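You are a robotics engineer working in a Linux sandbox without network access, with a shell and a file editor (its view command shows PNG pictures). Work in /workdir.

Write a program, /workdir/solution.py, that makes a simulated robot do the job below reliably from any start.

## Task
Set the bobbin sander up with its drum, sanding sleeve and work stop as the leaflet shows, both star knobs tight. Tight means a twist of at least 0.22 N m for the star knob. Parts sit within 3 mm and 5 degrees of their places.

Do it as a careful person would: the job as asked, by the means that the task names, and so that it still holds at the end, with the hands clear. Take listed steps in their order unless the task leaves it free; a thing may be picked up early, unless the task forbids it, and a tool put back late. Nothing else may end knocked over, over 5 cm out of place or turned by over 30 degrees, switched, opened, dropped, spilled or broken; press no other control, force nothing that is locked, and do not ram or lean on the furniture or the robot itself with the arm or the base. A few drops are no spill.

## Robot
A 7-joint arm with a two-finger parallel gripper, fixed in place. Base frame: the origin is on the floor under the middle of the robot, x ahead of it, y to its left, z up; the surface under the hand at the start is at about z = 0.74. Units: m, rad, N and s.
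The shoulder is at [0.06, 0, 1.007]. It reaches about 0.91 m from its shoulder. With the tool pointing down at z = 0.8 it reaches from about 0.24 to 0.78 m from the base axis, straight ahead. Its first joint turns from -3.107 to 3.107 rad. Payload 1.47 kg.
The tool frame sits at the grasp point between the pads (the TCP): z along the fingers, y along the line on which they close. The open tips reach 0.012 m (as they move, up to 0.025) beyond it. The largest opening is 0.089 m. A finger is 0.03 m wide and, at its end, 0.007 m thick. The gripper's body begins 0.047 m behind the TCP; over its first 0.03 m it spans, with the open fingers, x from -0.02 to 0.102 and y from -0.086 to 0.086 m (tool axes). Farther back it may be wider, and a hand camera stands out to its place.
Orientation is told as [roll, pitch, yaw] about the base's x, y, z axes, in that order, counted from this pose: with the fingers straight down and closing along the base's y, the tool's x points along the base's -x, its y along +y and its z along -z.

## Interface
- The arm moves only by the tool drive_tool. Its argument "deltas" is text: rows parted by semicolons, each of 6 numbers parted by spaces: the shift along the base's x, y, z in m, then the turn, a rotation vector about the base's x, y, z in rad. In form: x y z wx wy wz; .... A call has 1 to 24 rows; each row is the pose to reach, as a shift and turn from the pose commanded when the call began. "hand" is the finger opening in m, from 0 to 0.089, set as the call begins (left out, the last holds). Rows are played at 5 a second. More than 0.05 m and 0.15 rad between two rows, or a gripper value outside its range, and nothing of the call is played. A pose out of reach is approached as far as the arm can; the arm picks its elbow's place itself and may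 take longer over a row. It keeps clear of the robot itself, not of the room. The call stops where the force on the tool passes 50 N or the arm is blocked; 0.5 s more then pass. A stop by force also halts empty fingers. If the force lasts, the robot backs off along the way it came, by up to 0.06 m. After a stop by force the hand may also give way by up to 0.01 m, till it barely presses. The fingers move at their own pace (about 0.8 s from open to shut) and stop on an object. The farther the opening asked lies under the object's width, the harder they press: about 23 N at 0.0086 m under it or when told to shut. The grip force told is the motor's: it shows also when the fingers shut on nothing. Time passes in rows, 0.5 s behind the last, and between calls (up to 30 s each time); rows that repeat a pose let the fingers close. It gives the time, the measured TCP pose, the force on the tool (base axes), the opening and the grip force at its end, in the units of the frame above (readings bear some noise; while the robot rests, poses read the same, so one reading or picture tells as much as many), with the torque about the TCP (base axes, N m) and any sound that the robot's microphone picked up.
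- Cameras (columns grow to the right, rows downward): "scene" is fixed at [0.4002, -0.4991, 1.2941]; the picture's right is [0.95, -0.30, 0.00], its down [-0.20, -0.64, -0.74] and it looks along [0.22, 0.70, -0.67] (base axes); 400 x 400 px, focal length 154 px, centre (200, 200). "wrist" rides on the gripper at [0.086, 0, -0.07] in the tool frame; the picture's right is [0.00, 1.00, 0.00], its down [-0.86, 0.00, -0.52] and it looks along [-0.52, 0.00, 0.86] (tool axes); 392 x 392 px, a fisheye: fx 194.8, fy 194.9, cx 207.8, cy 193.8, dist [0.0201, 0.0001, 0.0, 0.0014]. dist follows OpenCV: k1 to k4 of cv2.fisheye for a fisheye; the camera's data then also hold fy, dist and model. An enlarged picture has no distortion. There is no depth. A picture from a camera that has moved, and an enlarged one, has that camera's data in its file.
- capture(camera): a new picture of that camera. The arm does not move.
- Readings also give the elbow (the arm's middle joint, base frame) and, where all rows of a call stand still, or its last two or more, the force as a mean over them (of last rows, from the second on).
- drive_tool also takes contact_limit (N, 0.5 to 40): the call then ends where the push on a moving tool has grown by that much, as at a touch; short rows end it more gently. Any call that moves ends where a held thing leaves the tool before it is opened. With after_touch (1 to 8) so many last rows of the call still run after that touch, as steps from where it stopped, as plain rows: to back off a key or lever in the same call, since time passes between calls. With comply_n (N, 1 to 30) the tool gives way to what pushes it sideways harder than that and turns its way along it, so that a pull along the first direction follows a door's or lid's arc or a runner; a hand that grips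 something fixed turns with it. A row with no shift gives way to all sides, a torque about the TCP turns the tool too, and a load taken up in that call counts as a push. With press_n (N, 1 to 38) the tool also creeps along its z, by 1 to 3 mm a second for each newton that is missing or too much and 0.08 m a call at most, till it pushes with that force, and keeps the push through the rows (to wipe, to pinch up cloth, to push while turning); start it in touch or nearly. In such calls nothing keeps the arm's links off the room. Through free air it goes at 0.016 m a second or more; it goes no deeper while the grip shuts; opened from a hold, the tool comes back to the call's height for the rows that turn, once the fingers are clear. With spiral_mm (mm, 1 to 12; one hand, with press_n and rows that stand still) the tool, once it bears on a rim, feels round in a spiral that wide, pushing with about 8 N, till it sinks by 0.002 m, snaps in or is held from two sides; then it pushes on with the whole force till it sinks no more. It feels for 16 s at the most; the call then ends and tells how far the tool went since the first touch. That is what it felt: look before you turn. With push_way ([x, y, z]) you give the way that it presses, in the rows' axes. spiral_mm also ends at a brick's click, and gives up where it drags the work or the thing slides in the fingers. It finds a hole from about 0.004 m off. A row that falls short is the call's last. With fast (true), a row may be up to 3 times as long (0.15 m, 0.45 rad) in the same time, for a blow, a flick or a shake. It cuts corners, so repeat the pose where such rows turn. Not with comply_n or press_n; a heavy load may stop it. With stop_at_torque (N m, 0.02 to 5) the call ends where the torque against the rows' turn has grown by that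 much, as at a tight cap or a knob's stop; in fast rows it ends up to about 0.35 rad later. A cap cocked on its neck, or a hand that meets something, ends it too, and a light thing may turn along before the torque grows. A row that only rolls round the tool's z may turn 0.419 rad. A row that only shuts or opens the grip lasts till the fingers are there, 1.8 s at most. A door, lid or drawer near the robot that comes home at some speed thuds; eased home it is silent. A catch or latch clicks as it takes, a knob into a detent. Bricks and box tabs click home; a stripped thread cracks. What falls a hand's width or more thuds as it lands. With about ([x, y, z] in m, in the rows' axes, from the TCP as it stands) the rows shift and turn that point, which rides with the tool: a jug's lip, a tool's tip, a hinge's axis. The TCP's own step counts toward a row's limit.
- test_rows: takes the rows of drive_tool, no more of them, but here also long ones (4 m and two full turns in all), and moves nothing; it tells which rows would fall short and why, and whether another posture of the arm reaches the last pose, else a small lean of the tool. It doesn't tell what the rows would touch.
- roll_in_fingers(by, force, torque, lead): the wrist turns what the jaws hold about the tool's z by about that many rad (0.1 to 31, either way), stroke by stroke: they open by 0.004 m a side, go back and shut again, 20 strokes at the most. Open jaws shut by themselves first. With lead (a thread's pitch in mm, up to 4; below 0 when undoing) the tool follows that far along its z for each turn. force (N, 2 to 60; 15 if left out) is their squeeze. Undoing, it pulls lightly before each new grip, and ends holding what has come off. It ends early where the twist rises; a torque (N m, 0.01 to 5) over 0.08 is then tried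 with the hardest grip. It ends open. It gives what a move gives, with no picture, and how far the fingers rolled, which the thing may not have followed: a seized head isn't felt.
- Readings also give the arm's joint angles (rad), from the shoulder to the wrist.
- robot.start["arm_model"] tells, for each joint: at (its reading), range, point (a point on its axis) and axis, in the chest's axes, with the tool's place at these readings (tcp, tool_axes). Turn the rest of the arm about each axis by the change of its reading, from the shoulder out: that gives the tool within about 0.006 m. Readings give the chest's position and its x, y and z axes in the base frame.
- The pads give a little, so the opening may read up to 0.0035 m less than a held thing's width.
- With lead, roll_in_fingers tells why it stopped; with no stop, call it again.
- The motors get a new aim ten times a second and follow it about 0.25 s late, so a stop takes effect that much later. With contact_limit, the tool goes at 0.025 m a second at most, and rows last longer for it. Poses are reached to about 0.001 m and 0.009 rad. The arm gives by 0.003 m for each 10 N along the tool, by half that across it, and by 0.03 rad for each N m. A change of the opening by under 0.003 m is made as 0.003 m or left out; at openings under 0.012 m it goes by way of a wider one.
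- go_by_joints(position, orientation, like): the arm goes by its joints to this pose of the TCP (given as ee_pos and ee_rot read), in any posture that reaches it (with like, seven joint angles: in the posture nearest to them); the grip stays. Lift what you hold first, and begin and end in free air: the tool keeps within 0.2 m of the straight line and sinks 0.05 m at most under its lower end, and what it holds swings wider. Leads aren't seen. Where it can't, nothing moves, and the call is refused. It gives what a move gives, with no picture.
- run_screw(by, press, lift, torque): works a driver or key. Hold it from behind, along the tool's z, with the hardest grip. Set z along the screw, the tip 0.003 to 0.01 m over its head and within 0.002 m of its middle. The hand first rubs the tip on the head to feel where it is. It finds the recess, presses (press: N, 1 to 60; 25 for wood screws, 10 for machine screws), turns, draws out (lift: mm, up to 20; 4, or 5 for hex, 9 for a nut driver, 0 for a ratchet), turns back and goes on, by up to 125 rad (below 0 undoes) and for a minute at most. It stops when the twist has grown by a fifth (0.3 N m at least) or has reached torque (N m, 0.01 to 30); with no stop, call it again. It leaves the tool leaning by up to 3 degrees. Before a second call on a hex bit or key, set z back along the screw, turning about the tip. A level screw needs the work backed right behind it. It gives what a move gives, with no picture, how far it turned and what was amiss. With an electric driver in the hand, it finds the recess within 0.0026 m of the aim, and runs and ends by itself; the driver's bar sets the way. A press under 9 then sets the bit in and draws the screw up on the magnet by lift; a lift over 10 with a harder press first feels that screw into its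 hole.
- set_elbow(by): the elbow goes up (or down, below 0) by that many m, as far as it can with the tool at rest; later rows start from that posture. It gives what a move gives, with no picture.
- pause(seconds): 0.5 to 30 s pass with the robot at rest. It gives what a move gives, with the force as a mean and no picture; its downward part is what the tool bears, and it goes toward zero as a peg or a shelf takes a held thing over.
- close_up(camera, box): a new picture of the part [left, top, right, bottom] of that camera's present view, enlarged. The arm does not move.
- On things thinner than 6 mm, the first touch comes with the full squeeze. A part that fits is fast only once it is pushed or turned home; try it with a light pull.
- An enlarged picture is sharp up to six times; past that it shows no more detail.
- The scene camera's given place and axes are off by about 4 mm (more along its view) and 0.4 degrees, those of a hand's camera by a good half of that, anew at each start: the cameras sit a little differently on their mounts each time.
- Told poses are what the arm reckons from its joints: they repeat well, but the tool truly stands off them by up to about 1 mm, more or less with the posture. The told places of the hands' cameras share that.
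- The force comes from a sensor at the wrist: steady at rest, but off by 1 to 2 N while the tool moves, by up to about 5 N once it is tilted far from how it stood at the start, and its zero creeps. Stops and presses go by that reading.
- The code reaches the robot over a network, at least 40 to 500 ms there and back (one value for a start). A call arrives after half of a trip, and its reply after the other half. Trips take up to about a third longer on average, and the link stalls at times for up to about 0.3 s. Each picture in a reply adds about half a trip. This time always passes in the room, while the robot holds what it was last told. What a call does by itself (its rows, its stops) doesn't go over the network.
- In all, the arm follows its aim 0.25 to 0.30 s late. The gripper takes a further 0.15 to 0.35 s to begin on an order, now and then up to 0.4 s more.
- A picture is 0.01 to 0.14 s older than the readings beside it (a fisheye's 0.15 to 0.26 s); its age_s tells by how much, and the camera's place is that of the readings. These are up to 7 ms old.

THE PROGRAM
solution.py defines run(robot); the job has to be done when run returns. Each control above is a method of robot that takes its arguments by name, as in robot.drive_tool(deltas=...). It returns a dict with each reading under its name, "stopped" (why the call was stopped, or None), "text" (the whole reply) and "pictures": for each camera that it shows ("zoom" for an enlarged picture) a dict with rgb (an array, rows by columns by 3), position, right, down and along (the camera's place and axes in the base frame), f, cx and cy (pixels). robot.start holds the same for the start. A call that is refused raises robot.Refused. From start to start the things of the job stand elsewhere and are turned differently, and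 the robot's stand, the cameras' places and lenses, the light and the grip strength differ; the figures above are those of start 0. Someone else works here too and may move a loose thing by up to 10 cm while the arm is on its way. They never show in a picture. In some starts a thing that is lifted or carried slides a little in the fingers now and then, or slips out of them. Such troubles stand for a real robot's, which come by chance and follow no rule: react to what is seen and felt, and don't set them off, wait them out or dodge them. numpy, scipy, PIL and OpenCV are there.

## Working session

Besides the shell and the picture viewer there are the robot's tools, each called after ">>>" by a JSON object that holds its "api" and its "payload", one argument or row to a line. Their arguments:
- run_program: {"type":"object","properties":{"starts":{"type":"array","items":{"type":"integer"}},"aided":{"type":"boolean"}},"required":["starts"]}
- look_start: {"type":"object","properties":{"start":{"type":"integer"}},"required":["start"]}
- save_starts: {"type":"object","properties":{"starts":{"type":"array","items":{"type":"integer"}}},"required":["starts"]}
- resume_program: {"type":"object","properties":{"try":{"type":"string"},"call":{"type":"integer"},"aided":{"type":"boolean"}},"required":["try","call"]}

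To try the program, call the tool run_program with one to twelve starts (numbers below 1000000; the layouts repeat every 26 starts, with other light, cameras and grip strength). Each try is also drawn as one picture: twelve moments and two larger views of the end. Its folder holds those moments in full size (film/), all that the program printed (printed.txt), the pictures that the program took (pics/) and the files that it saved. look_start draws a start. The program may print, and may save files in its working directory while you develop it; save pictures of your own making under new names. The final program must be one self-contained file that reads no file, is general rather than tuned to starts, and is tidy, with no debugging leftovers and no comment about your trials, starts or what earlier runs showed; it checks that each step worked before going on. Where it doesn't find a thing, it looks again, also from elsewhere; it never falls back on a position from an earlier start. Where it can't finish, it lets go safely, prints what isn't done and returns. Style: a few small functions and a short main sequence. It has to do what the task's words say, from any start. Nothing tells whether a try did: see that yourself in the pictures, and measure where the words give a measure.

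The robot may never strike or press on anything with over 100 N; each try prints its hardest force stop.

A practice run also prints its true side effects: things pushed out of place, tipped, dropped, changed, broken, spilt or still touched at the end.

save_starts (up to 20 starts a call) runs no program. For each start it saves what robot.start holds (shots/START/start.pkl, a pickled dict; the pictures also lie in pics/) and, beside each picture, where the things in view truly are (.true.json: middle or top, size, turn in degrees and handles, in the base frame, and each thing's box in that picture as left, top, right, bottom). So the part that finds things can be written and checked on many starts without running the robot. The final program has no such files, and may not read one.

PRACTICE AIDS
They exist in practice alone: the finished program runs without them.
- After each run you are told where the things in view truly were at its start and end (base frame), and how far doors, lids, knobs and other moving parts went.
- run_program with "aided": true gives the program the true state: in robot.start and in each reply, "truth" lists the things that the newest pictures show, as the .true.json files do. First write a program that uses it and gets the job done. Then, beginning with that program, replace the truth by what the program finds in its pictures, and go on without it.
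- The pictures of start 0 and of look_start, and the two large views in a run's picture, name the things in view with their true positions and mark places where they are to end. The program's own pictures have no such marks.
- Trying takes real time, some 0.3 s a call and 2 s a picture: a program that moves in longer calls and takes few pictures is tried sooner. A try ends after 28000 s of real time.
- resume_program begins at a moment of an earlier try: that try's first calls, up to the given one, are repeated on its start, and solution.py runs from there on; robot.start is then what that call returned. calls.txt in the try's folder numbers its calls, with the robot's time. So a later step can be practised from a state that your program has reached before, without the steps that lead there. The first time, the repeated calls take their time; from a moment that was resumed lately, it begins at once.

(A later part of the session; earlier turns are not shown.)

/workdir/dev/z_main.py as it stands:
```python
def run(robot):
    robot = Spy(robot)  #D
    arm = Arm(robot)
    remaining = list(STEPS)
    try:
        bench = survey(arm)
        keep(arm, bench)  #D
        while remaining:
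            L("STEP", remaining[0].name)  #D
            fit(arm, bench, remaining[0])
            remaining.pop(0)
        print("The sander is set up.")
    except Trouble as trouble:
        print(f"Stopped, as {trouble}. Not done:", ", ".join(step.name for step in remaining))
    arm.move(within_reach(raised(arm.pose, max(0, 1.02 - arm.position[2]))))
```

>>> {"api": "run_program", "payload": {
  "starts": [1,2,3,4],
  "aided": true
}}

```text
start 1: the program ran to its end; ended at 1046 s after 453 calls; force stops 0; side effects: none; picture: runs/015_start1/film.png
truly, at the start (base frame, m): drum washer middle [0.192, 0.592, 0.765], turned -35.0 degrees; throat ring middle [0.284, 0.647, 0.766], turned -35.0 degrees; rubber drum middle [0.709, 0.283, 0.785], turned -36.0 degrees; sanding sleeve middle [0.769, 0.203, 0.785], turned 159.0 degrees; drum washer middle [0.265, 0.542, 0.765], turned -35.0 degrees; work stop middle [0.766, 0.398, 0.751], turned -126.0 degrees; star knob middle [0.659, 0.096, 0.753], turned 6.0 degrees; star knob middle [0.634, 0.173, 0.753], turned 115.0 degrees; parts board middle [0.259, 0.612, 0.753], turned -35.0 degrees
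truly, at the end (base frame, m): drum washer middle [0.491, 0.434, 0.849], turned -69.0 degrees; throat ring middle [0.491, 0.435, 0.762], turned -58.0 degrees; sanding sleeve middle [0.491, 0.435, 0.801], turned -174.0 degrees; work stop middle [0.421, 0.506, 0.777], turned -45.0 degrees; star knob middle [0.394, 0.479, 0.801], turned 59.0 degrees; star knob middle [0.491, 0.435, 0.865], turned 78.0 degrees; parts board middle [0.259, 0.612, 0.753], turned -35.0 degrees; leaflet middle [0.647, 0.719, 0.873], turned -47.0 degrees
Trying again, as the star knob slipped out of the fingers.
Trying again, as the work stop needs another hold.
The sander is set up.

start 2: the program ran to its end; ended at 342 s after 252 calls; force stops 0; side effects: none; picture: runs/015_start2/film.png
truly, at the start (base frame, m): drum washer middle [0.482, 0.308, 0.765], turned -84.0 degrees; throat ring middle [0.583, 0.273, 0.766], turned -84.0 degrees; rubber drum middle [0.492, -0.353, 0.785], turned -114.0 degrees; sanding sleeve middle [0.58, -0.323, 0.785], turned 146.0 degrees; drum washer middle [0.49, 0.22, 0.765], turned -84.0 degrees; work stop middle [0.558, -0.21, 0.751], turned -61.0 degrees; star knob middle [0.698, -0.247, 0.753], turned 90.0 degrees; star knob middle [0.4, -0.198, 0.753], turned 94.0 degrees; parts board middle [0.54, 0.269, 0.753], turned -84.0 degrees
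truly, at the end (base frame, m): drum washer middle [0.482, 0.308, 0.765], turned -84.0 degrees; throat ring middle [0.605, 0.01, 0.762], turned -97.0 degrees; rubber drum middle [0.604, 0.01, 0.801], turned -64.0 degrees; sanding sleeve middle [0.58, -0.323, 0.785], turned 146.0 degrees; drum washer middle [0.605, 0.01, 0.753], turned -113.0 degrees; work stop middle [0.558, -0.21, 0.751], turned -61.0 degrees; star knob middle [0.698, -0.247, 0.753], turned 90.0 degrees; star knob middle [0.4, -0.198, 0.753], turned 94.0 degrees; leaflet middle [0.88, -0.046, 0.873], turned -81.0 degrees; parts board middle [0.54, 0.269, 0.753], turned -84.0 degrees
Trying again, as the robot refused a call: row 1 steps farther than a row can; nothing moved.
Trying again, as the robot refused a call: row 1 steps farther than a row can; nothing moved.
Trying again, as the robot refused a call: row 1 steps farther than a row can; nothing moved.
Trying again, as the robot refused a call: row 1 steps farther than a row can; nothing moved.
Trying again, as the robot refused a call: row 1 steps farther than a row can; nothing moved.
Trying again, as the robot refused a call: row 1 steps farther than a row can; nothing moved.
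Trying again, as the robot refused a call: row 1 steps farther than a row can; nothing moved.
Trying again, as the robot refused a call: row 1 steps farther than a row can; nothing moved.
Trying again, as the robot refused a call: row 1 steps farther than a row can; nothing moved.
Stopped, as the sanding sleeve could not be fitted. Not done: sanding sleeve, upper washer, spindle's star knob, work stop, stud's star knob

start 3: the program ran to its end; ended at 302 s after 238 calls; force stops 0; side effects: none; picture: runs/015_start3/film.png
truly, at the start (base frame, m): drum washer middle [0.416, 0.299, 0.765], turned -72.0 degrees; throat ring middle [0.522, 0.287, 0.766], turned -72.0 degrees; rubber drum middle [0.76, -0.233, 0.785], turned -102.0 degrees; sanding sleeve middle [0.351, -0.28, 0.785], turned -73.0 degrees; drum washer middle [0.442, 0.216, 0.765], turned -72.0 degrees; work stop middle [0.604, -0.212, 0.751], turned 120.0 degrees; star knob middle [0.606, -0.333, 0.753], turned 123.0 degrees; star knob middle [0.495, -0.307, 0.753], turned -20.0 degrees; parts board middle [0.481, 0.274, 0.753], turned -72.0 degrees
truly, at the end (base frame, m): drum washer middle [0.416, 0.299, 0.765], turned -72.0 degrees; throat ring middle [0.605, 0.01, 0.762], turned -101.0 degrees; rubber drum middle [0.605, 0.01, 0.801], turned -81.0 degrees; sanding sleeve middle [0.605, 0.01, 0.801], turned -33.0 degrees; drum washer middle [0.605, 0.01, 0.753], turned -76.0 degrees; work stop middle [0.604, -0.212, 0.751], turned 120.0 degrees; star knob middle [0.606, -0.333, 0.753], turned 123.0 degrees; star knob middle [0.495, -0.307, 0.753], turned -20.0 degrees; leaflet middle [0.853, 0.109, 0.873], turned -73.0 degrees; parts board middle [0.481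, 0.274, 0.753], turned -72.0 degrees
Trying again, as the hand cannot get at the washer.
Trying again, as the hand cannot get at the washer.
Trying again, as the hand cannot get at the washer.
Trying again, as the hand cannot get at the washer.
Trying again, as the hand cannot get at the washer.
Trying again, as the hand cannot get at the washer.
Trying again, as the hand cannot get at the washer.
Trying again, as the hand cannot get at the washer.
Trying again, as the hand cannot get at the washer.
Stopped, as the upper washer could not be fitted. Not done: upper washer, spindle's star knob, work stop, stud's star knob

start 4: the program ran to its end; ended at 979 s after 478 calls; force stops 0; side effects: none; picture: runs/015_start4/film.png
truly, at the start (base frame, m): drum washer middle [0.55, 0.322, 0.765], turned -114.0 degrees; throat ring middle [0.62, 0.242, 0.766], turned -114.0 degrees; rubber drum middle [0.492, -0.248, 0.785], turned -89.0 degrees; sanding sleeve middle [0.373, -0.453, 0.785], turned -53.0 degrees; drum washer middle [0.514, 0.242, 0.765], turned -114.0 degrees; work stop middle [0.661, -0.258, 0.751], turned 13.0 degrees; star knob middle [0.343, -0.3, 0.753], turned 113.0 degrees; star knob middle [0.594, -0.502, 0.753], turned -176.0 degrees
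truly, at the end (base frame, m): drum washer middle [0.555, -0.04, 0.849], turned -138.0 degrees; throat ring middle [0.555, -0.04, 0.762], turned -130.0 degrees; sanding sleeve middle [0.556, -0.04, 0.801], turned 8.0 degrees; work stop middle [0.555, 0.061, 0.777], turned 90.0 degrees; star knob middle [0.555, -0.04, 0.865], turned 147.0 degrees; star knob middle [0.517, 0.06, 0.801], turned -129.0 degrees; parts board middle [0.581, 0.26, 0.753], turned -114.0 degrees; leaflet middle [0.837, 0.044, 0.873], turned -91.0 degrees
Trying again, as the rubber drum slipped out of the fingers.
Trying again, as the stud's star knob needs another hold.
The sander is set up.
```

```bash
cd /workdir; ls; ls dev runs; wc -l dev/*.py; cat dev/build.sh; cat dev/lg; cat dev/sm
```

```text
__pycache__
dev
pics
runs
shots
solution.py
start0
dev:
a_core.py
b_sander.py
base0.py
build.sh
c_parts.py
d_bench.py
dbg.py
e_moves.py
ex1.py
ex2.py
ex3.py
ex4.py
ex5.py
f_take.py
g_fit.py
lg
meas1.py
show.py
sm
tl.py
tools.py
z_main.py

runs:
002_start1
003_start11
004_start11
005_start11
006_start0
006_start1
006_start10
006_start11
006_start2
006_start3
006_start4
006_start5
006_start6
006_start7
006_start8
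006_start9
007_start0
008_start0
008_start1
009_start0
009_start1
010_start1
011_start1
012_start0
013_start0
014_start1
014_start2
014_start3
014_start4
015_start1
015_start2
015_start3
015_start4
  301 dev/a_core.py
  140 dev/b_sander.py
   56 dev/base0.py
  142 dev/c_parts.py
  220 dev/d_bench.py
   49 dev/dbg.py
   83 dev/e_moves.py
   26 dev/ex1.py
   27 dev/ex2.py
   29 dev/ex3.py
   72 dev/ex4.py
   10 dev/ex5.py
  214 dev/f_take.py
  215 dev/g_fit.py
   37 dev/meas1.py
    9 dev/show.py
   61 dev/tl.py
   12 dev/tools.py
   15 dev/z_main.py
 1718 total
#!/bin/bash
# build.sh [final] : joins the pieces into solution.py
cd /workdir/dev
if [ "$1" = final ]; then cat [a-y]_*.py z_main.py | grep -v '  #D$' > ../solution.py
else cat [a-y]_*.py dbg.py ${1:-z_main.py} > ../solution.py; fi
python3 -m pyflakes ../solution.py 2>/dev/null; python3 -m py_compile ../solution.py && wc -l ../solution.py
#!/bin/bash
# lg run [from-pattern] [lines]
sed 's/ J=\[[^]]*\]//; s/ T=\[[^]]*\]//; s/ mean force.*\]//; s/contact_limit/cl/' runs/$1/log.txt | grep -v '^  #[0-9]* \(capture\|close_up\)' | grep -m1 -A${3:-30} -- "$2" | cut -c1-230
#!/bin/bash
# short summary of a run's log
sed 's/ J=\[[^]]*\]//; s/ mean force: \[[^]]*\]//; s/contact_limit/cl/' runs/$1/log.txt | grep -E "STEP|TROUBLE|colour|held|line_up|left|check|stopped|strokes|lowered|NOTE|sound" | grep -v "roll_.*strokes: [0-9]*$" | sed 's/ F=.* w=/ w=/; s/ | true/ |/' | cut -c1-200
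```

```bash
cd /workdir; cat dev/a_core.py
```

```text
"""Sets up the bobbin sander in the leaflet's order, guided by the wrist camera and the force sensor."""
from collections import namedtuple
from functools import lru_cache
from itertools import product

import cv2
import numpy as np
from scipy.optimize import least_squares
from scipy.spatial.transform import Rotation

TABLE_Z = 0.74
SHOULDER = np.array([0.06, 0.0, 1.007])
DOWN = np.diag([-1.0, 1.0, -1.0])
UP = np.array([0.0, 0.0, 1.0])
OPEN = 0.089


class Trouble(Exception):
    """A step did not work out."""


# ---------------------------------------------------------------- geometry

def frame(position=(0, 0, 0), turn=(0, 0, 0)):
    """A pose as a 4 x 4 matrix, from a position and a rotation vector or matrix."""
    pose = np.eye(4)
    pose[:3, :3] = turn if np.ndim(turn) == 2 else Rotation.from_rotvec(turn).as_matrix()
    pose[:3, 3] = position
    return pose


def apply(pose, points):
    return np.asarray(points, float) @ pose[:3, :3].T + pose[:3, 3]


def apply_all(poses, points):
    return np.einsum("kij,nj->kni", poses[:, :3, :3], points) + poses[:, None, :3, 3]


def inverse(pose):
    return np.linalg.inv(pose)


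def shifted(pose, shift):
    return frame(shift) @ pose


def raised(pose, height):
    return shifted(pose, height * UP)


def nudged(pose, change):
    """A pose shifted and turned about its own origin by six numbers in the room's axes."""
    return frame(pose[:3, 3] + change[:3], Rotation.from_rotvec(change[3:]).as_matrix() @ pose[:3, :3])


def turn_between(start, goal):
    return Rotation.from_matrix(goal[:3, :3] @ start[:3, :3].T).as_rotvec()


def distance(one, other):
    return np.linalg.norm(one[:3, 3] - other[:3, 3])


def wrap(angle):
    return (angle + np.pi) % (2 * np.pi) - np.pi


def bearing(point):
    return np.arctan2(point[1] - SHOULDER[1], point[0] - SHOULDER[0])


def hand_pose(position, facing, lean=0.0, roll=0.0):
    """The tool pointing down with its camera on the side `facing`; the fingers lean to that side."""
    return frame(position, Rotation.from_euler("xyz", [roll, lean, facing + np.pi]).as_matrix() @ DOWN)


def arm_terms(pose):
    """A hand's pose as the arm has it: radius, bearing, height, facing counted from the bearing, lean and roll."""
    roll, lean, yaw = Rotation.from_matrix(pose[:3, :3] @ DOWN).as_euler("xyz")
    angle = bearing(pose[:3, 3])
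    return np.array([np.hypot(*(pose[:2, 3] - SHOULDER[:2])), angle, pose[2, 3], wrap(yaw + np.pi - angle), lean, roll])


def arm_pose(radius, angle, height, facing=0.0, lean=0.0, roll=0.0):
    position = (SHOULDER[0] + radius * np.cos(angle), SHOULDER[1] + radius * np.sin(angle), height)
    return hand_pose(position, angle + facing, lean, roll)


def circle(radius, z=0.0, count=48):
    angles = np.linspace(0, 2 * np.pi, count, endpoint=False)
    return np.c_[radius * np.cos(angles), radius * np.sin(angles), np.full(count, z)]


def grid(*axes):
    return np.stack(np.meshgrid(*axes, indexing="ij"), -1).reshape(-1, len(axes))


# ---------------------------------------------------------------- the hand's shape, in tool axes

def tip_reach(width):
    """How far the pads reach beyond the TCP; they swing forward on their links as they close."""
    return np.sqrt(0.055 ** 2 - (width / 2 - 0.009) ** 2) - 0.03


def hand_boxes(width):
    """The fingers and the gripper's body as boxes, each given by two corners."""
    tip, half = tip_reach(width), width / 2
    finger = np.array([[[-0.016, half, tip - 0.041], [0.016, half + 0.007, tip]],
                       [[-0.009, half + 0.006, tip - 0.05], [0.009, half + 0.014, tip - 0.007]],
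                       [[-0.014, half - 0.001, tip - 0.056], [0.014, half + 0.018, tip - 0.038]],
                       [[-0.014, 0.6 * half + 0.002, -0.06], [0.014, half + 0.018, tip - 0.056]],
                       [[-0.007, half, -0.085], [0.007, 0.06 + 0.3 * width, tip - 0.055]]])
    body = [[[-0.025, -0.053, -0.08], [0.025, 0.053, -0.047]], [[-0.036, -0.053, -0.15], [0.036, 0.053, -0.08]]]
    return np.concatenate([finger, np.sort(finger * (1, -1, 1), axis=1), body])


@lru_cache(maxsize=64)
def hand_points(*widths):
    """Points on the hand at these openings, on its camera and on the wrist behind it."""
    extras = [[[-0.053, -0.03, -0.12], [-0.03, 0.03, -0.082]], [[0.075, -0.018, -0.092], [0.108, 0.018, -0.057]],
              [[0.03, -0.012, -0.12], [0.08, 0.012, -0.085]], [[-0.042, -0.042, -0.26], [0.042, 0.042, -0.15]]]
    boxes = np.unique(np.concatenate([hand_boxes(width) for width in widths] + [extras]), axis=0)
    points = []
    for low, high in boxes:
        spacing = 0.008 if high[2] > -0.1 else 0.02
        block = grid(*(np.linspace(a, b, int((b - a) / spacing) + 2) for a, b in zip(low, high)))
        points.append(block[np.any((block == low) | (block == high), axis=1)])
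    return np.concatenate(points)


def wrist_of(pose):
    """Where the wrist joint lies: behind the flange and off the tool's axis, toward the shoulder."""
    flange = apply(pose, (0, 0, -0.247))
    aside = np.cross(pose[:3, 2], np.cross(SHOULDER - flange, pose[:3, 2]))
    return flange + 0.076 * aside / np.linalg.norm(aside)


def arm_points(pose, points):
    """Where these points of the hand lie in the room, along with the underside of the wrist."""
    wrist = wrist_of(pose)
    return np.r_[apply(pose, points), wrist + circle(0.05, -0.035, 16), wrist + circle(0.025, -0.055, 8)]


def reach_margin(pose):
    """By how much the wrist stays short of the arm's full stretch."""
    return 0.6488 - np.linalg.norm(wrist_of(pose) - SHOULDER)


def within_reach(pose):
    """The pose, drawn toward the shoulder if it is out of reach."""
    while reach_margin(pose) < 0.004:
        pose = shifted(pose, 0.003 * (SHOULDER - pose[:3, 3]) * (1, 1, 0))
    return pose


# ---------------------------------------------------------------- pictures

def lookup(image, pixels):
    """The values of an image at pixel positions of any shape; 0 outside it."""
    count = pixels.size // 2
    flat = np.zeros(((count // 4096 + 1) * 4096, 2), np.float32)
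    flat[:count] = pixels.reshape(-1, 2) - 0.5
    values = cv2.remap(image, flat.reshape(-1, 4096, 2), None, cv2.INTER_LINEAR)
    return values.reshape(len(flat), -1)[:count].reshape(pixels.shape[:-1] + image.shape[2:])


class View:
    """A picture with its camera and the hand's place in it; `mount` corrects the camera's told place."""

    def __init__(self, picture, mount, hand, width):
        self.rgb = picture["rgb"].astype(np.float32)
        axes = np.array([picture["right"], picture["down"], picture["along"]]).T
        self.told = frame(picture["position"], Rotation.from_matrix(axes).as_matrix())
        self.pose = self.told @ mount
        self.focal = np.array([picture["f"], picture.get("fy", picture["f"])])
        self.centre = np.array([picture["cx"], picture["cy"]])
        self.dist = picture["dist"] if picture.get("model") == "fisheye" else None
        self.hand, self.width = hand, width

    @property
    def eye(self):
        return self.pose[:3, 3]

    def project(self, points):
        local = (np.asarray(points, float) - self.eye) @ self.pose[:3, :3]
        if self.dist is None:
            return local[..., :2] / np.maximum(local[..., 2:], 1e-4) * self.focal + self.centre
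        across = np.hypot(local[..., 0], local[..., 1]) + 1e-12
        angle = np.arctan2(across, local[..., 2])
        bent = angle * np.polyval([*self.dist[::-1], 1], angle ** 2)
        return local[..., :2] * (bent / across)[..., None] * self.focal + self.centre

    def sample(self, image, points):
        return lookup(image, self.project(points))

    def shows(self, points):
        """Which points lie in the picture and clear of the hand's outline."""
        pixels = self.project(points)
        clear = np.all((pixels > 3) & (pixels < len(self.rgb) - 3), axis=-1)
        if self.dist is not None:
            clear &= np.linalg.norm(pixels - self.centre, axis=-1) < 1.05 * self.focal[0]
        eye = apply(inverse(self.hand), self.eye)
        rays = apply(inverse(self.hand), points) - eye + 1e-12
        for low, high in hand_boxes(self.width):
            near, far = (low - 0.001 - eye) / rays, (high + 0.001 - eye) / rays
            clear &= np.maximum(np.minimum(near, far).max(-1), 0) > np.maximum(near, far).min(-1)
        return clear


# ---------------------------------------------------------------- the arm

class Arm:
    """The robot's controls in terms of poses, with the newest readings. While it holds a part, `load` is that part
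    and `hold` the hand's pose in the part's frame."""

    def __init__(self, robot):
        self.robot = robot
        self.reading = robot.start
        self.mount = np.eye(4)
        self.load = self.hold = self.wide = None
        self.asked = OPEN

    @property
    def pose(self):
        turn = Rotation.from_euler("xyz", self.reading["ee_rot"]).as_matrix()
        return frame(self.reading["ee_pos"], turn @ DOWN)

    @property
    def position(self):
        return np.array(self.reading["ee_pos"])

    @property
    def width(self):
        return self.reading["grip_width"]

    @property
    def force(self):
        return np.array(self.reading["wrist_force"])

    def call(self, control, **arguments):
        """Runs a control; tells why it was stopped, or None."""
        try:
            self.reading = getattr(self.robot, control)(**arguments)
        except self.robot.Refused as refusal:
            raise Trouble(f"the robot refused a call: {refusal}")
        stopped = self.reading["stopped"]
        if self.load and (self.width < self.asked + 0.0012 or "left the tool" in (stopped or "")):
            part, self.load = self.load, None
            raise Trouble(f"the {part.name} slipped out of the fingers")
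        return stopped

    def drive(self, rows, **options):
        text = "; ".join(" ".join(f"{value:.5f}" for value in row) for row in rows)
        return self.call("drive_tool", deltas=text, **options)

    def follow(self, poses, step=0.035, **options):
        """Goes through these poses in straight lines; tells why it stopped short, or None."""
        path, last = [], self.pose
        for pose in poses:
            way = np.r_[pose[:3, 3] - last[:3, 3], turn_between(last, pose)]
            count = int(max(np.linalg.norm(way[:3]) / step, np.linalg.norm(way[3:]) / 0.13)) + 1
            path += [nudged(last, way * (row + 1) / count) for row in range(count)]
            last = pose
        while path:
            here = self.pose
            rows = [np.r_[pose[:3, 3] - here[:3, 3], turn_between(here, pose)] for pose in path[:20]]
            stopped = self.drive(rows, **options)
            if stopped:
                return stopped
            path = path[20:]

    def move(self, goal, **options):
        return self.follow([goal], **options)

    def set_fingers(self, width):
        self.load, self.asked = None, width
        self.drive([np.zeros(6)] * 6, hand=width)

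    def rest(self):
        """Waits until the arm has come to rest."""
        for _ in range(6):
            before = self.pose
            self.call("pause", seconds=0.5)
            if distance(before, self.pose) < 0.00025 and np.linalg.norm(turn_between(before, self.pose)) < 0.0025:
                break

    def look(self):
        self.rest()
        picture = self.robot.capture(camera="wrist")["pictures"]["wrist"]
        self.wide = View(picture, self.mount, self.pose, self.width)
        return self.wide

    def zoom(self, points):
        """An enlarged picture of what the last look showed around these points."""
        pixels = self.wide.project(points)
        box = np.clip(np.r_[pixels.min(0) - 4, pixels.max(0) + 4], 0, len(self.wide.rgb))
        picture = self.robot.close_up(camera="wrist", box=[int(round(edge)) for edge in box])
        return View(picture["pictures"]["zoom"], self.mount, self.pose, self.width)
```

```bash
cd /workdir; cat dev/b_sander.py dev/c_parts.py
```

```text
# ---------------------------------------------------------------- colours

def table_colour(view):
    """The usual colour of the table top in this view: the most common one within the arm's reach."""
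    radius, angle = grid(np.arange(0.3, 0.75, 0.015), np.arange(-0.7, 1.4, 0.03)).T
    spots = np.c_[SHOULDER[0] + radius * np.cos(angle), radius * np.sin(angle), np.full(len(angle), TABLE_Z)]
    colours = view.sample(view.rgb, spots)
    colours = colours[colours.min(1) > 70]
    tint = np.log(colours[:, ::2] / colours[:, 1:2])
    votes = [np.sum(np.abs(tint - one).max(1) < 0.025) for one in tint[::8]]
    return np.median(colours[np.abs(tint - tint[::8][np.argmax(votes)]).max(1) < 0.035], axis=0)


def ramp(value, off, on):
    return np.clip((value - off) / (on - off), 0, 1)


def colour_map(view, table, colour):
    """How much each pixel looks like this colour, from 0 to 1, judged against the table's colour."""
    logs = np.log(cv2.GaussianBlur(view.rgb, (0, 0), 0.6) / table + 0.03).astype(np.float32)
    light, red, blue = np.exp(logs[..., 1]), logs[..., 0] - logs[..., 1], logs[..., 2] - logs[..., 1]
    if colour == "green":
        return ramp(red, -0.18, -0.3)
    if colour == "plate":
        return ramp(blue - red, 0.1, 0.18) * ramp(light, 0.25, 0.35) * ramp(red, -0.3, -0.2)
    if colour == "red":
        return ramp(red, 0.4, 0.6) * ramp(blue, -0.14, -0.06)
    if colour == "brown":
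        return ramp(red - blue, 0.14, 0.26) * ramp(light, 0.66, 0.52) * ramp(red, 0.7, 0.55)
    if colour == "wood":
        return ramp(red - blue, 0.14, 0.26) * ramp(light, 0.22, 0.36) * ramp(red, 0.36, 0.28)
    if colour == "black":
        return ramp(light - 0.8 * np.clip(blue, 0, 0.2), 0.56, 0.42) * ramp(np.abs(red + 0.03), 0.24, 0.16)
    if colour == "steel":
        return ramp(blue - red, -0.02, 0.05) * ramp(light, 0.2, 0.3) * ramp(red, -0.28, -0.18)
    if colour == "paper":
        return ramp(blue - red, 0.05, 0.11) * ramp(light, 0.7, 0.9)
    return ramp(np.abs(blue - red + 0.03), 0.14, 0.1) * ramp(light, 0.5, 0.65) * ramp(np.abs(red), 0.16, 0.1)


# ---------------------------------------------------------------- the sander
# Its frame lies on the spindle's axis in the top of the plate, x to the back and y toward the stud.

PLATE_HEIGHT = 0.026
PLATE_HALF = np.array([0.11, 0.145])
PLATE = grid(*(np.linspace(-half, half, 9) for half in PLATE_HALF), [0.0])
SCREWS = grid([-0.098, 0.098], [-0.133, 0.133], [0.001])
HOLE_SPACING = 0.076
SPINDLE_TIP = np.array([0.0, 0.0, 0.101])
STUD_TIP = np.array([-HOLE_SPACING / 2, 0.1, 0.037])
PIN_TIP = np.array([HOLE_SPACING / 2, 0.1, 0.016])


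def spot_sander(view, table):
    """The rough pose of the sander from its green well and grey plate; None if it is not in view."""
    green, plate = colour_map(view, table, "green"), colour_map(view, table, "plate")
    spots = grid(np.arange(-0.1, 0.9, 0.004), np.arange(-0.6, 0.8, 0.004), [TABLE_Z + PLATE_HEIGHT])
    well = np.r_[circle(0.02, count=8), circle(0.04, count=16)]
    score = (view.sample(green, spots[:, None] + well).mean(1)
             * view.sample(plate, spots[:, None] + circle(0.055, count=16)).mean(1))
    if score.max() < 0.3:
        return None
    centre = spots[score > 0.9 * score.max()].mean(0)
    rim = np.r_[grid([-1, 1], np.linspace(-1, 1, 15), [0]), grid(np.linspace(-1, 1, 11), [-1, 1], [0])]

    def match(pose):
        inner, outer = (view.sample(plate, apply(pose, rim * np.r_[PLATE_HALF + gap, 0])).mean()
                        for gap in (-0.005, 0.008))
        return inner - outer

    return max((frame(centre, (bearing(centre) + yaw) * UP) for yaw in np.arange(-1.57, 1.57, 0.015)), key=match)


def find_screws(view, sander, reach=0.006):
    """The corner screws that the view shows near their expected places, as (screw, ray in camera axes)."""
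    cell = 0.0004
    steps = np.arange(-17, 18) * cell
    disc = ramp(np.hypot(*np.meshgrid(steps, steps)), 0.0036, 0.0048).astype(np.float32)
    half = 17 + int(reach / cell)
    steps = np.arange(-half, half + 1) * cell
    found = []
    for screw in SCREWS:
        patch = view.sample(view.rgb, apply(sander, screw + grid(steps, steps, [0.0]))).mean(1)
        score = cv2.matchTemplate(patch.reshape(len(steps), -1), disc, cv2.TM_CCOEFF_NORMED)
        i, j = np.unravel_index(score.argmax(), score.shape)
        if score[i, j] > 0.72 and 0 < min(i, j) and max(i, j) < len(score) - 1:
            peak = np.array([i + summit(*score[i - 1:i + 2, j]), j + summit(*score[i, j - 1:j + 2])])
            spot = apply(sander, screw + np.r_[(peak - len(score) // 2) * cell, 0])
            found.append((screw, apply(inverse(view.pose), spot)))
    return found


def summit(before, peak, after):
    """Where a parabola through three equally spaced values peaks, counted from the middle one."""
    return 0.5 * (before - after) / np.minimum(before - 2 * peak + after, -1e-9)


def screw_misses(camera, sander, screws):
    """By how many millimetres the camera's rays pass the screws."""
    misses = []
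    for screw, ray in screws:
        local = apply(inverse(camera) @ sander, screw)
        misses.extend(1000 * np.cross(local, ray / np.linalg.norm(ray)))
    return misses


def calibrate(views, sander):
    """Fits the camera's mount and the sander's pose to the screws in several views."""
    mount, rough = np.eye(4), sander
    for reach in (0.012, 0.004):
        for view in views:
            view.pose = view.told @ mount
        sightings = [(view, find_screws(view, sander, reach)) for view in views]
        if sum(len(screws) >= 2 for _, screws in sightings) < 3:
            raise Trouble("the sander's screws are not seen")

        def unpack(x):
            return frame(x[:3], x[3:6]), nudged(rough, np.r_[x[6:9], 0, 0, x[9]])

        def misses(x):
            seen = [screw_misses(view.told @ unpack(x)[0], unpack(x)[1], screws) for view, screws in sightings]
            return np.r_[np.concatenate(seen) / 0.2, x[:3] / 0.003, x[3:6] / 0.008, x[8] / 0.001]

        fit = least_squares(misses, np.zeros(10), x_scale=0.001, loss="soft_l1")
        mount, sander = unpack(fit.x)
    return mount, sander


def sander_in(view, sander):
    """The sander's pose as one view has it, which takes out the arm's own errors in this posture."""
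    screws = find_screws(view, sander, 0.005)

    def misses(x):
        return np.r_[np.array(screw_misses(view.pose, nudged(sander, np.r_[x[:3], 0, 0, x[3]]), screws)) / 0.2,
                     x / (0.001, 0.001, 0.0005, 0.004)]

    x = least_squares(misses, np.zeros(4), x_scale=0.001, loss="soft_l1").x
    return nudged(sander, np.r_[x[:3], 0, 0, x[3]])


# ---------------------------------------------------------------- the parts
# A part's frame lies at its middle, with z up as it is fitted.

class Part:
    """A part's look: convex `pieces` give its outline, and `bores` are its holes, each by its two rims.
    It looks the same after a turn by `period` (0 if it is round); `tilts` are the ways it can lie."""

    def __init__(self, name, count, colour, pieces, bores, period=0, tilts=(0,)):
        self.name, self.count, self.colour, self.pieces, self.bores = name, count, colour, pieces, bores
        self.period, self.tilts = period, tilts
        self.points = np.concatenate(pieces)
        self.half = np.abs(self.points).max(0)
        self.bulk = np.concatenate([self.points * (share, share, 1) for share in (1, 0.7, 0.35)])


def turned(radius, half, chamfer):
    """The edges of a chamfered cylinder."""
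    return np.concatenate([circle(radius - inset, side * (half - chamfer + inset), 72)
                           for inset in (0, chamfer) for side in (-1, 1)])


def bore(radius, half, x=0.0):
    return np.array([circle(radius, side * half) + (x, 0, 0) for side in (-1, 1)])


def star(scale, z):
    """The six-lobed outline of a knob's head."""
    points = circle(1.0, 0.0, 72)
    radius = 0.0188 + 0.0016 * np.cos(6 * np.arctan2(points[:, 1], points[:, 0]))
    return points * (scale * radius)[:, None] + z * UP


def oblong(half_x, half_y, z):
    corners = np.array([[-1, -1], [1, -1], [1, 1], [-1, 1]]) * (half_x, half_y)
    return np.c_[corners, np.full(4, z)]


WASHER = Part("washer", 2, "steel", [turned(0.0267, 0.003, 0.0004)], [bore(0.0068, 0.0026)])
RING = Part("throat ring", 1, "red", [turned(0.0458, 0.004, 0.0008)], [bore(0.029, 0.0032)])
SUNK_RING = Part("throat ring", 1, "red", [circle(0.0467, 0.004)], RING.bores)
DRUM = Part("rubber drum", 1, "black", [turned(0.024, 0.045, 0.0015)], [bore(0.007, 0.0438)], 0, (0, np.pi / 2))
SLEEVE = Part("sanding sleeve", 1, "brown", [turned(0.027, 0.0448, 0.0)], [bore(0.025, 0.0448)], 0, (0, np.pi / 2))
KNOB = Part("star knob", 2, "black",
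            [np.r_[star(0.91, 0.0135), star(1, 0.011), star(1, 0.002), star(0.88, -0.001)],
             np.r_[circle(0.0105, -0.0135), circle(0.0105, -0.001)]], [], np.pi / 3)
STOP = Part("work stop", 1, "wood", [np.r_[oblong(0.07, 0.019, -0.011), oblong(0.07, 0.019, 0.011)]],
            [bore(0.0045, 0.011, side * HOLE_SPACING / 2) for side in (-1, 1)], np.pi)


# ---------------------------------------------------------------- fitting a part to a picture

def along_polygon(view, pose, corners, spacing):
    """Points about `spacing` pixels apart on a closed polygon, and its outward normals in the picture."""
    closed = np.r_[corners, corners[:1]]
    run = np.r_[0, np.cumsum(np.linalg.norm(np.diff(view.project(apply(pose, closed)), axis=0), axis=1))]
    marks = np.linspace(0, run[-1], int(np.clip(run[-1] / spacing, 8, 160)), endpoint=False)
    points, ahead = (np.stack([np.interp(at, run, axis) for axis in closed.T], 1) for at in (marks, marks + 0.2))
    way = view.project(apply(pose, ahead)) - view.project(apply(pose, points))
    return points, np.c_[way[:, 1], -way[:, 0]] / (np.linalg.norm(way, axis=1, keepdims=True) + 1e-12)


def depth_in(view, pose, shape, points):
    """How many pixels these points lie within the outline of a convex shape, both in a part's frame."""
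    outline = cv2.convexHull(view.project(apply(pose, shape)).astype(np.float32))
    return np.array([cv2.pointPolygonTest(outline, tuple(pixel), True) for pixel in view.project(apply(pose, points))])


def contour(view, part, pose):
    """The edges that a part in this pose would show: points in its frame, and normals in the picture."""
    spacing = 2 if view.dist is not None else 4
    curves = []
    for piece in part.pieces:
        order = cv2.convexHull(view.project(apply(pose, piece)).astype(np.float32), returnPoints=False)[:, 0]
        points, normals = along_polygon(view, pose, piece[order], spacing)
        free = np.all([(depth_in(view, pose, other, points) < -1) | (other is piece) for other in part.pieces], axis=0)
        curves.append((points[free], normals[free]))
    for rims in part.bores:
        near, far = rims if apply(inverse(pose), view.eye)[2] < 0 else rims[::-1]
        edges = [along_polygon(view, pose, rim, spacing) for rim in (near, far)]
        through = [depth_in(view, pose, other, points) > 0 for other, (points, _) in zip((far, near), edges)]
        if np.concatenate(through).mean() > 0.3:
            curves += [(points[free], normals[free]) for (points, normals), free in zip(edges, through)]
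        elif apply(inverse(pose), view.eye)[2] / near[0, 2] > 1.5:
            curves.append(edges[0])
    points, normals = (np.concatenate(column) for column in zip(*curves))
    keep = view.shows(apply(pose, points))
    return points[keep], normals[keep]


def edge_strength(image, pixels, normals, stride):
    """The colour change across each point, relative to the brightness there."""
    outer, inner = (lookup(image, pixels + side * stride * normals) for side in (1, -1))
    return np.linalg.norm(outer - inner, axis=-1) / (np.linalg.norm(outer + inner, axis=-1) / 2 + 60)


def nearest_edges(image, pixels, normals, reach):
    """How far along each normal the clearest nearby edge lies, in pixels, and how clear it is from 0 to 1."""
    offsets = np.arange(-reach - 0.5, reach + 0.6, 0.5)
    line = pixels[:, None] + normals[:, None] * offsets[:, None]
    slope = np.linalg.norm(lookup(image, line + normals[:, None]) - lookup(image, line - normals[:, None]), axis=-1)
    peaks = (slope[:, 1:-1] >= slope[:, :-2]) & (slope[:, 1:-1] > slope[:, 2:])
    merit = np.sqrt(slope[:, 1:-1]) * peaks * np.exp(-0.5 * (offsets[1:-1] / reach) ** 2)
    best, row = merit.argmax(1) + 1, np.arange(len(pixels))
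    offset = offsets[best] + 0.5 * np.clip(summit(*(slope[row, best + k] for k in (-1, 0, 1))), -1, 1)
    clear = ramp(edge_strength(image, pixels + normals * offset[:, None], normals, 1.5), 0.03, 0.12)
    return offset, clear * peaks.any(1)


def best_match(view, part, poses):
    """Of several nearby poses, the one whose contour lies best on the picture's edges."""
    points, normals = contour(view, part, poses[len(poses) // 2])
    if len(points) < 10:
        return poses[len(poses) // 2]
    stride = 1.2 if view.dist is not None else 2.5
    image = cv2.GaussianBlur(view.rgb, (0, 0), 0.6 * stride)
    pixels = view.project(apply_all(poses, points))
    return poses[np.tanh(edge_strength(image, pixels, normals, stride) / 0.2).mean(1).argmax()]


def refine(view, part, pose, doubt, anchor=None):
    """Fits a pose to the picture's edges. `doubt` tells how far it may be from `anchor`: three shifts and three
    turns in the room's axes. Gives the pose and the share of its contour that lies on edges."""
    anchor = pose if anchor is None else anchor
    image = cv2.GaussianBlur(view.rgb, (0, 0), 0.8)
    for reach in (3, 2, 2, 1.5) if view.dist is not None else (8, 6, 4, 3, 2):
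        points, normals = contour(view, part, pose)
        if len(points) < 10:
            return pose, 0.0
        pixels = view.project(apply(pose, points))
        offset, clear = nearest_edges(image, pixels, normals, reach)
        slopes = np.stack([np.sum((view.project(apply(nudged(pose, 1e-5 * axis), points)) - pixels) * normals, 1)
                           for axis in np.eye(6)], 1) / 1e-5
        strayed = np.r_[pose[:3, 3] - anchor[:3, 3], turn_between(anchor, pose)]
        change = np.zeros(6)
        for _ in range(4):
            weight = 0.3 * clear / (1 + ((offset - slopes @ change) / (0.3 * reach)) ** 2)
            change = np.linalg.solve(slopes.T @ (slopes * weight[:, None]) + np.diag(np.power(doubt, -2.0)),
                                     slopes.T @ (weight * offset) - strayed / np.square(doubt))
        pose = nudged(pose, change)
    return pose, float(np.mean(clear * (np.abs(offset - slopes @ change) < 0.6 * reach)))
```

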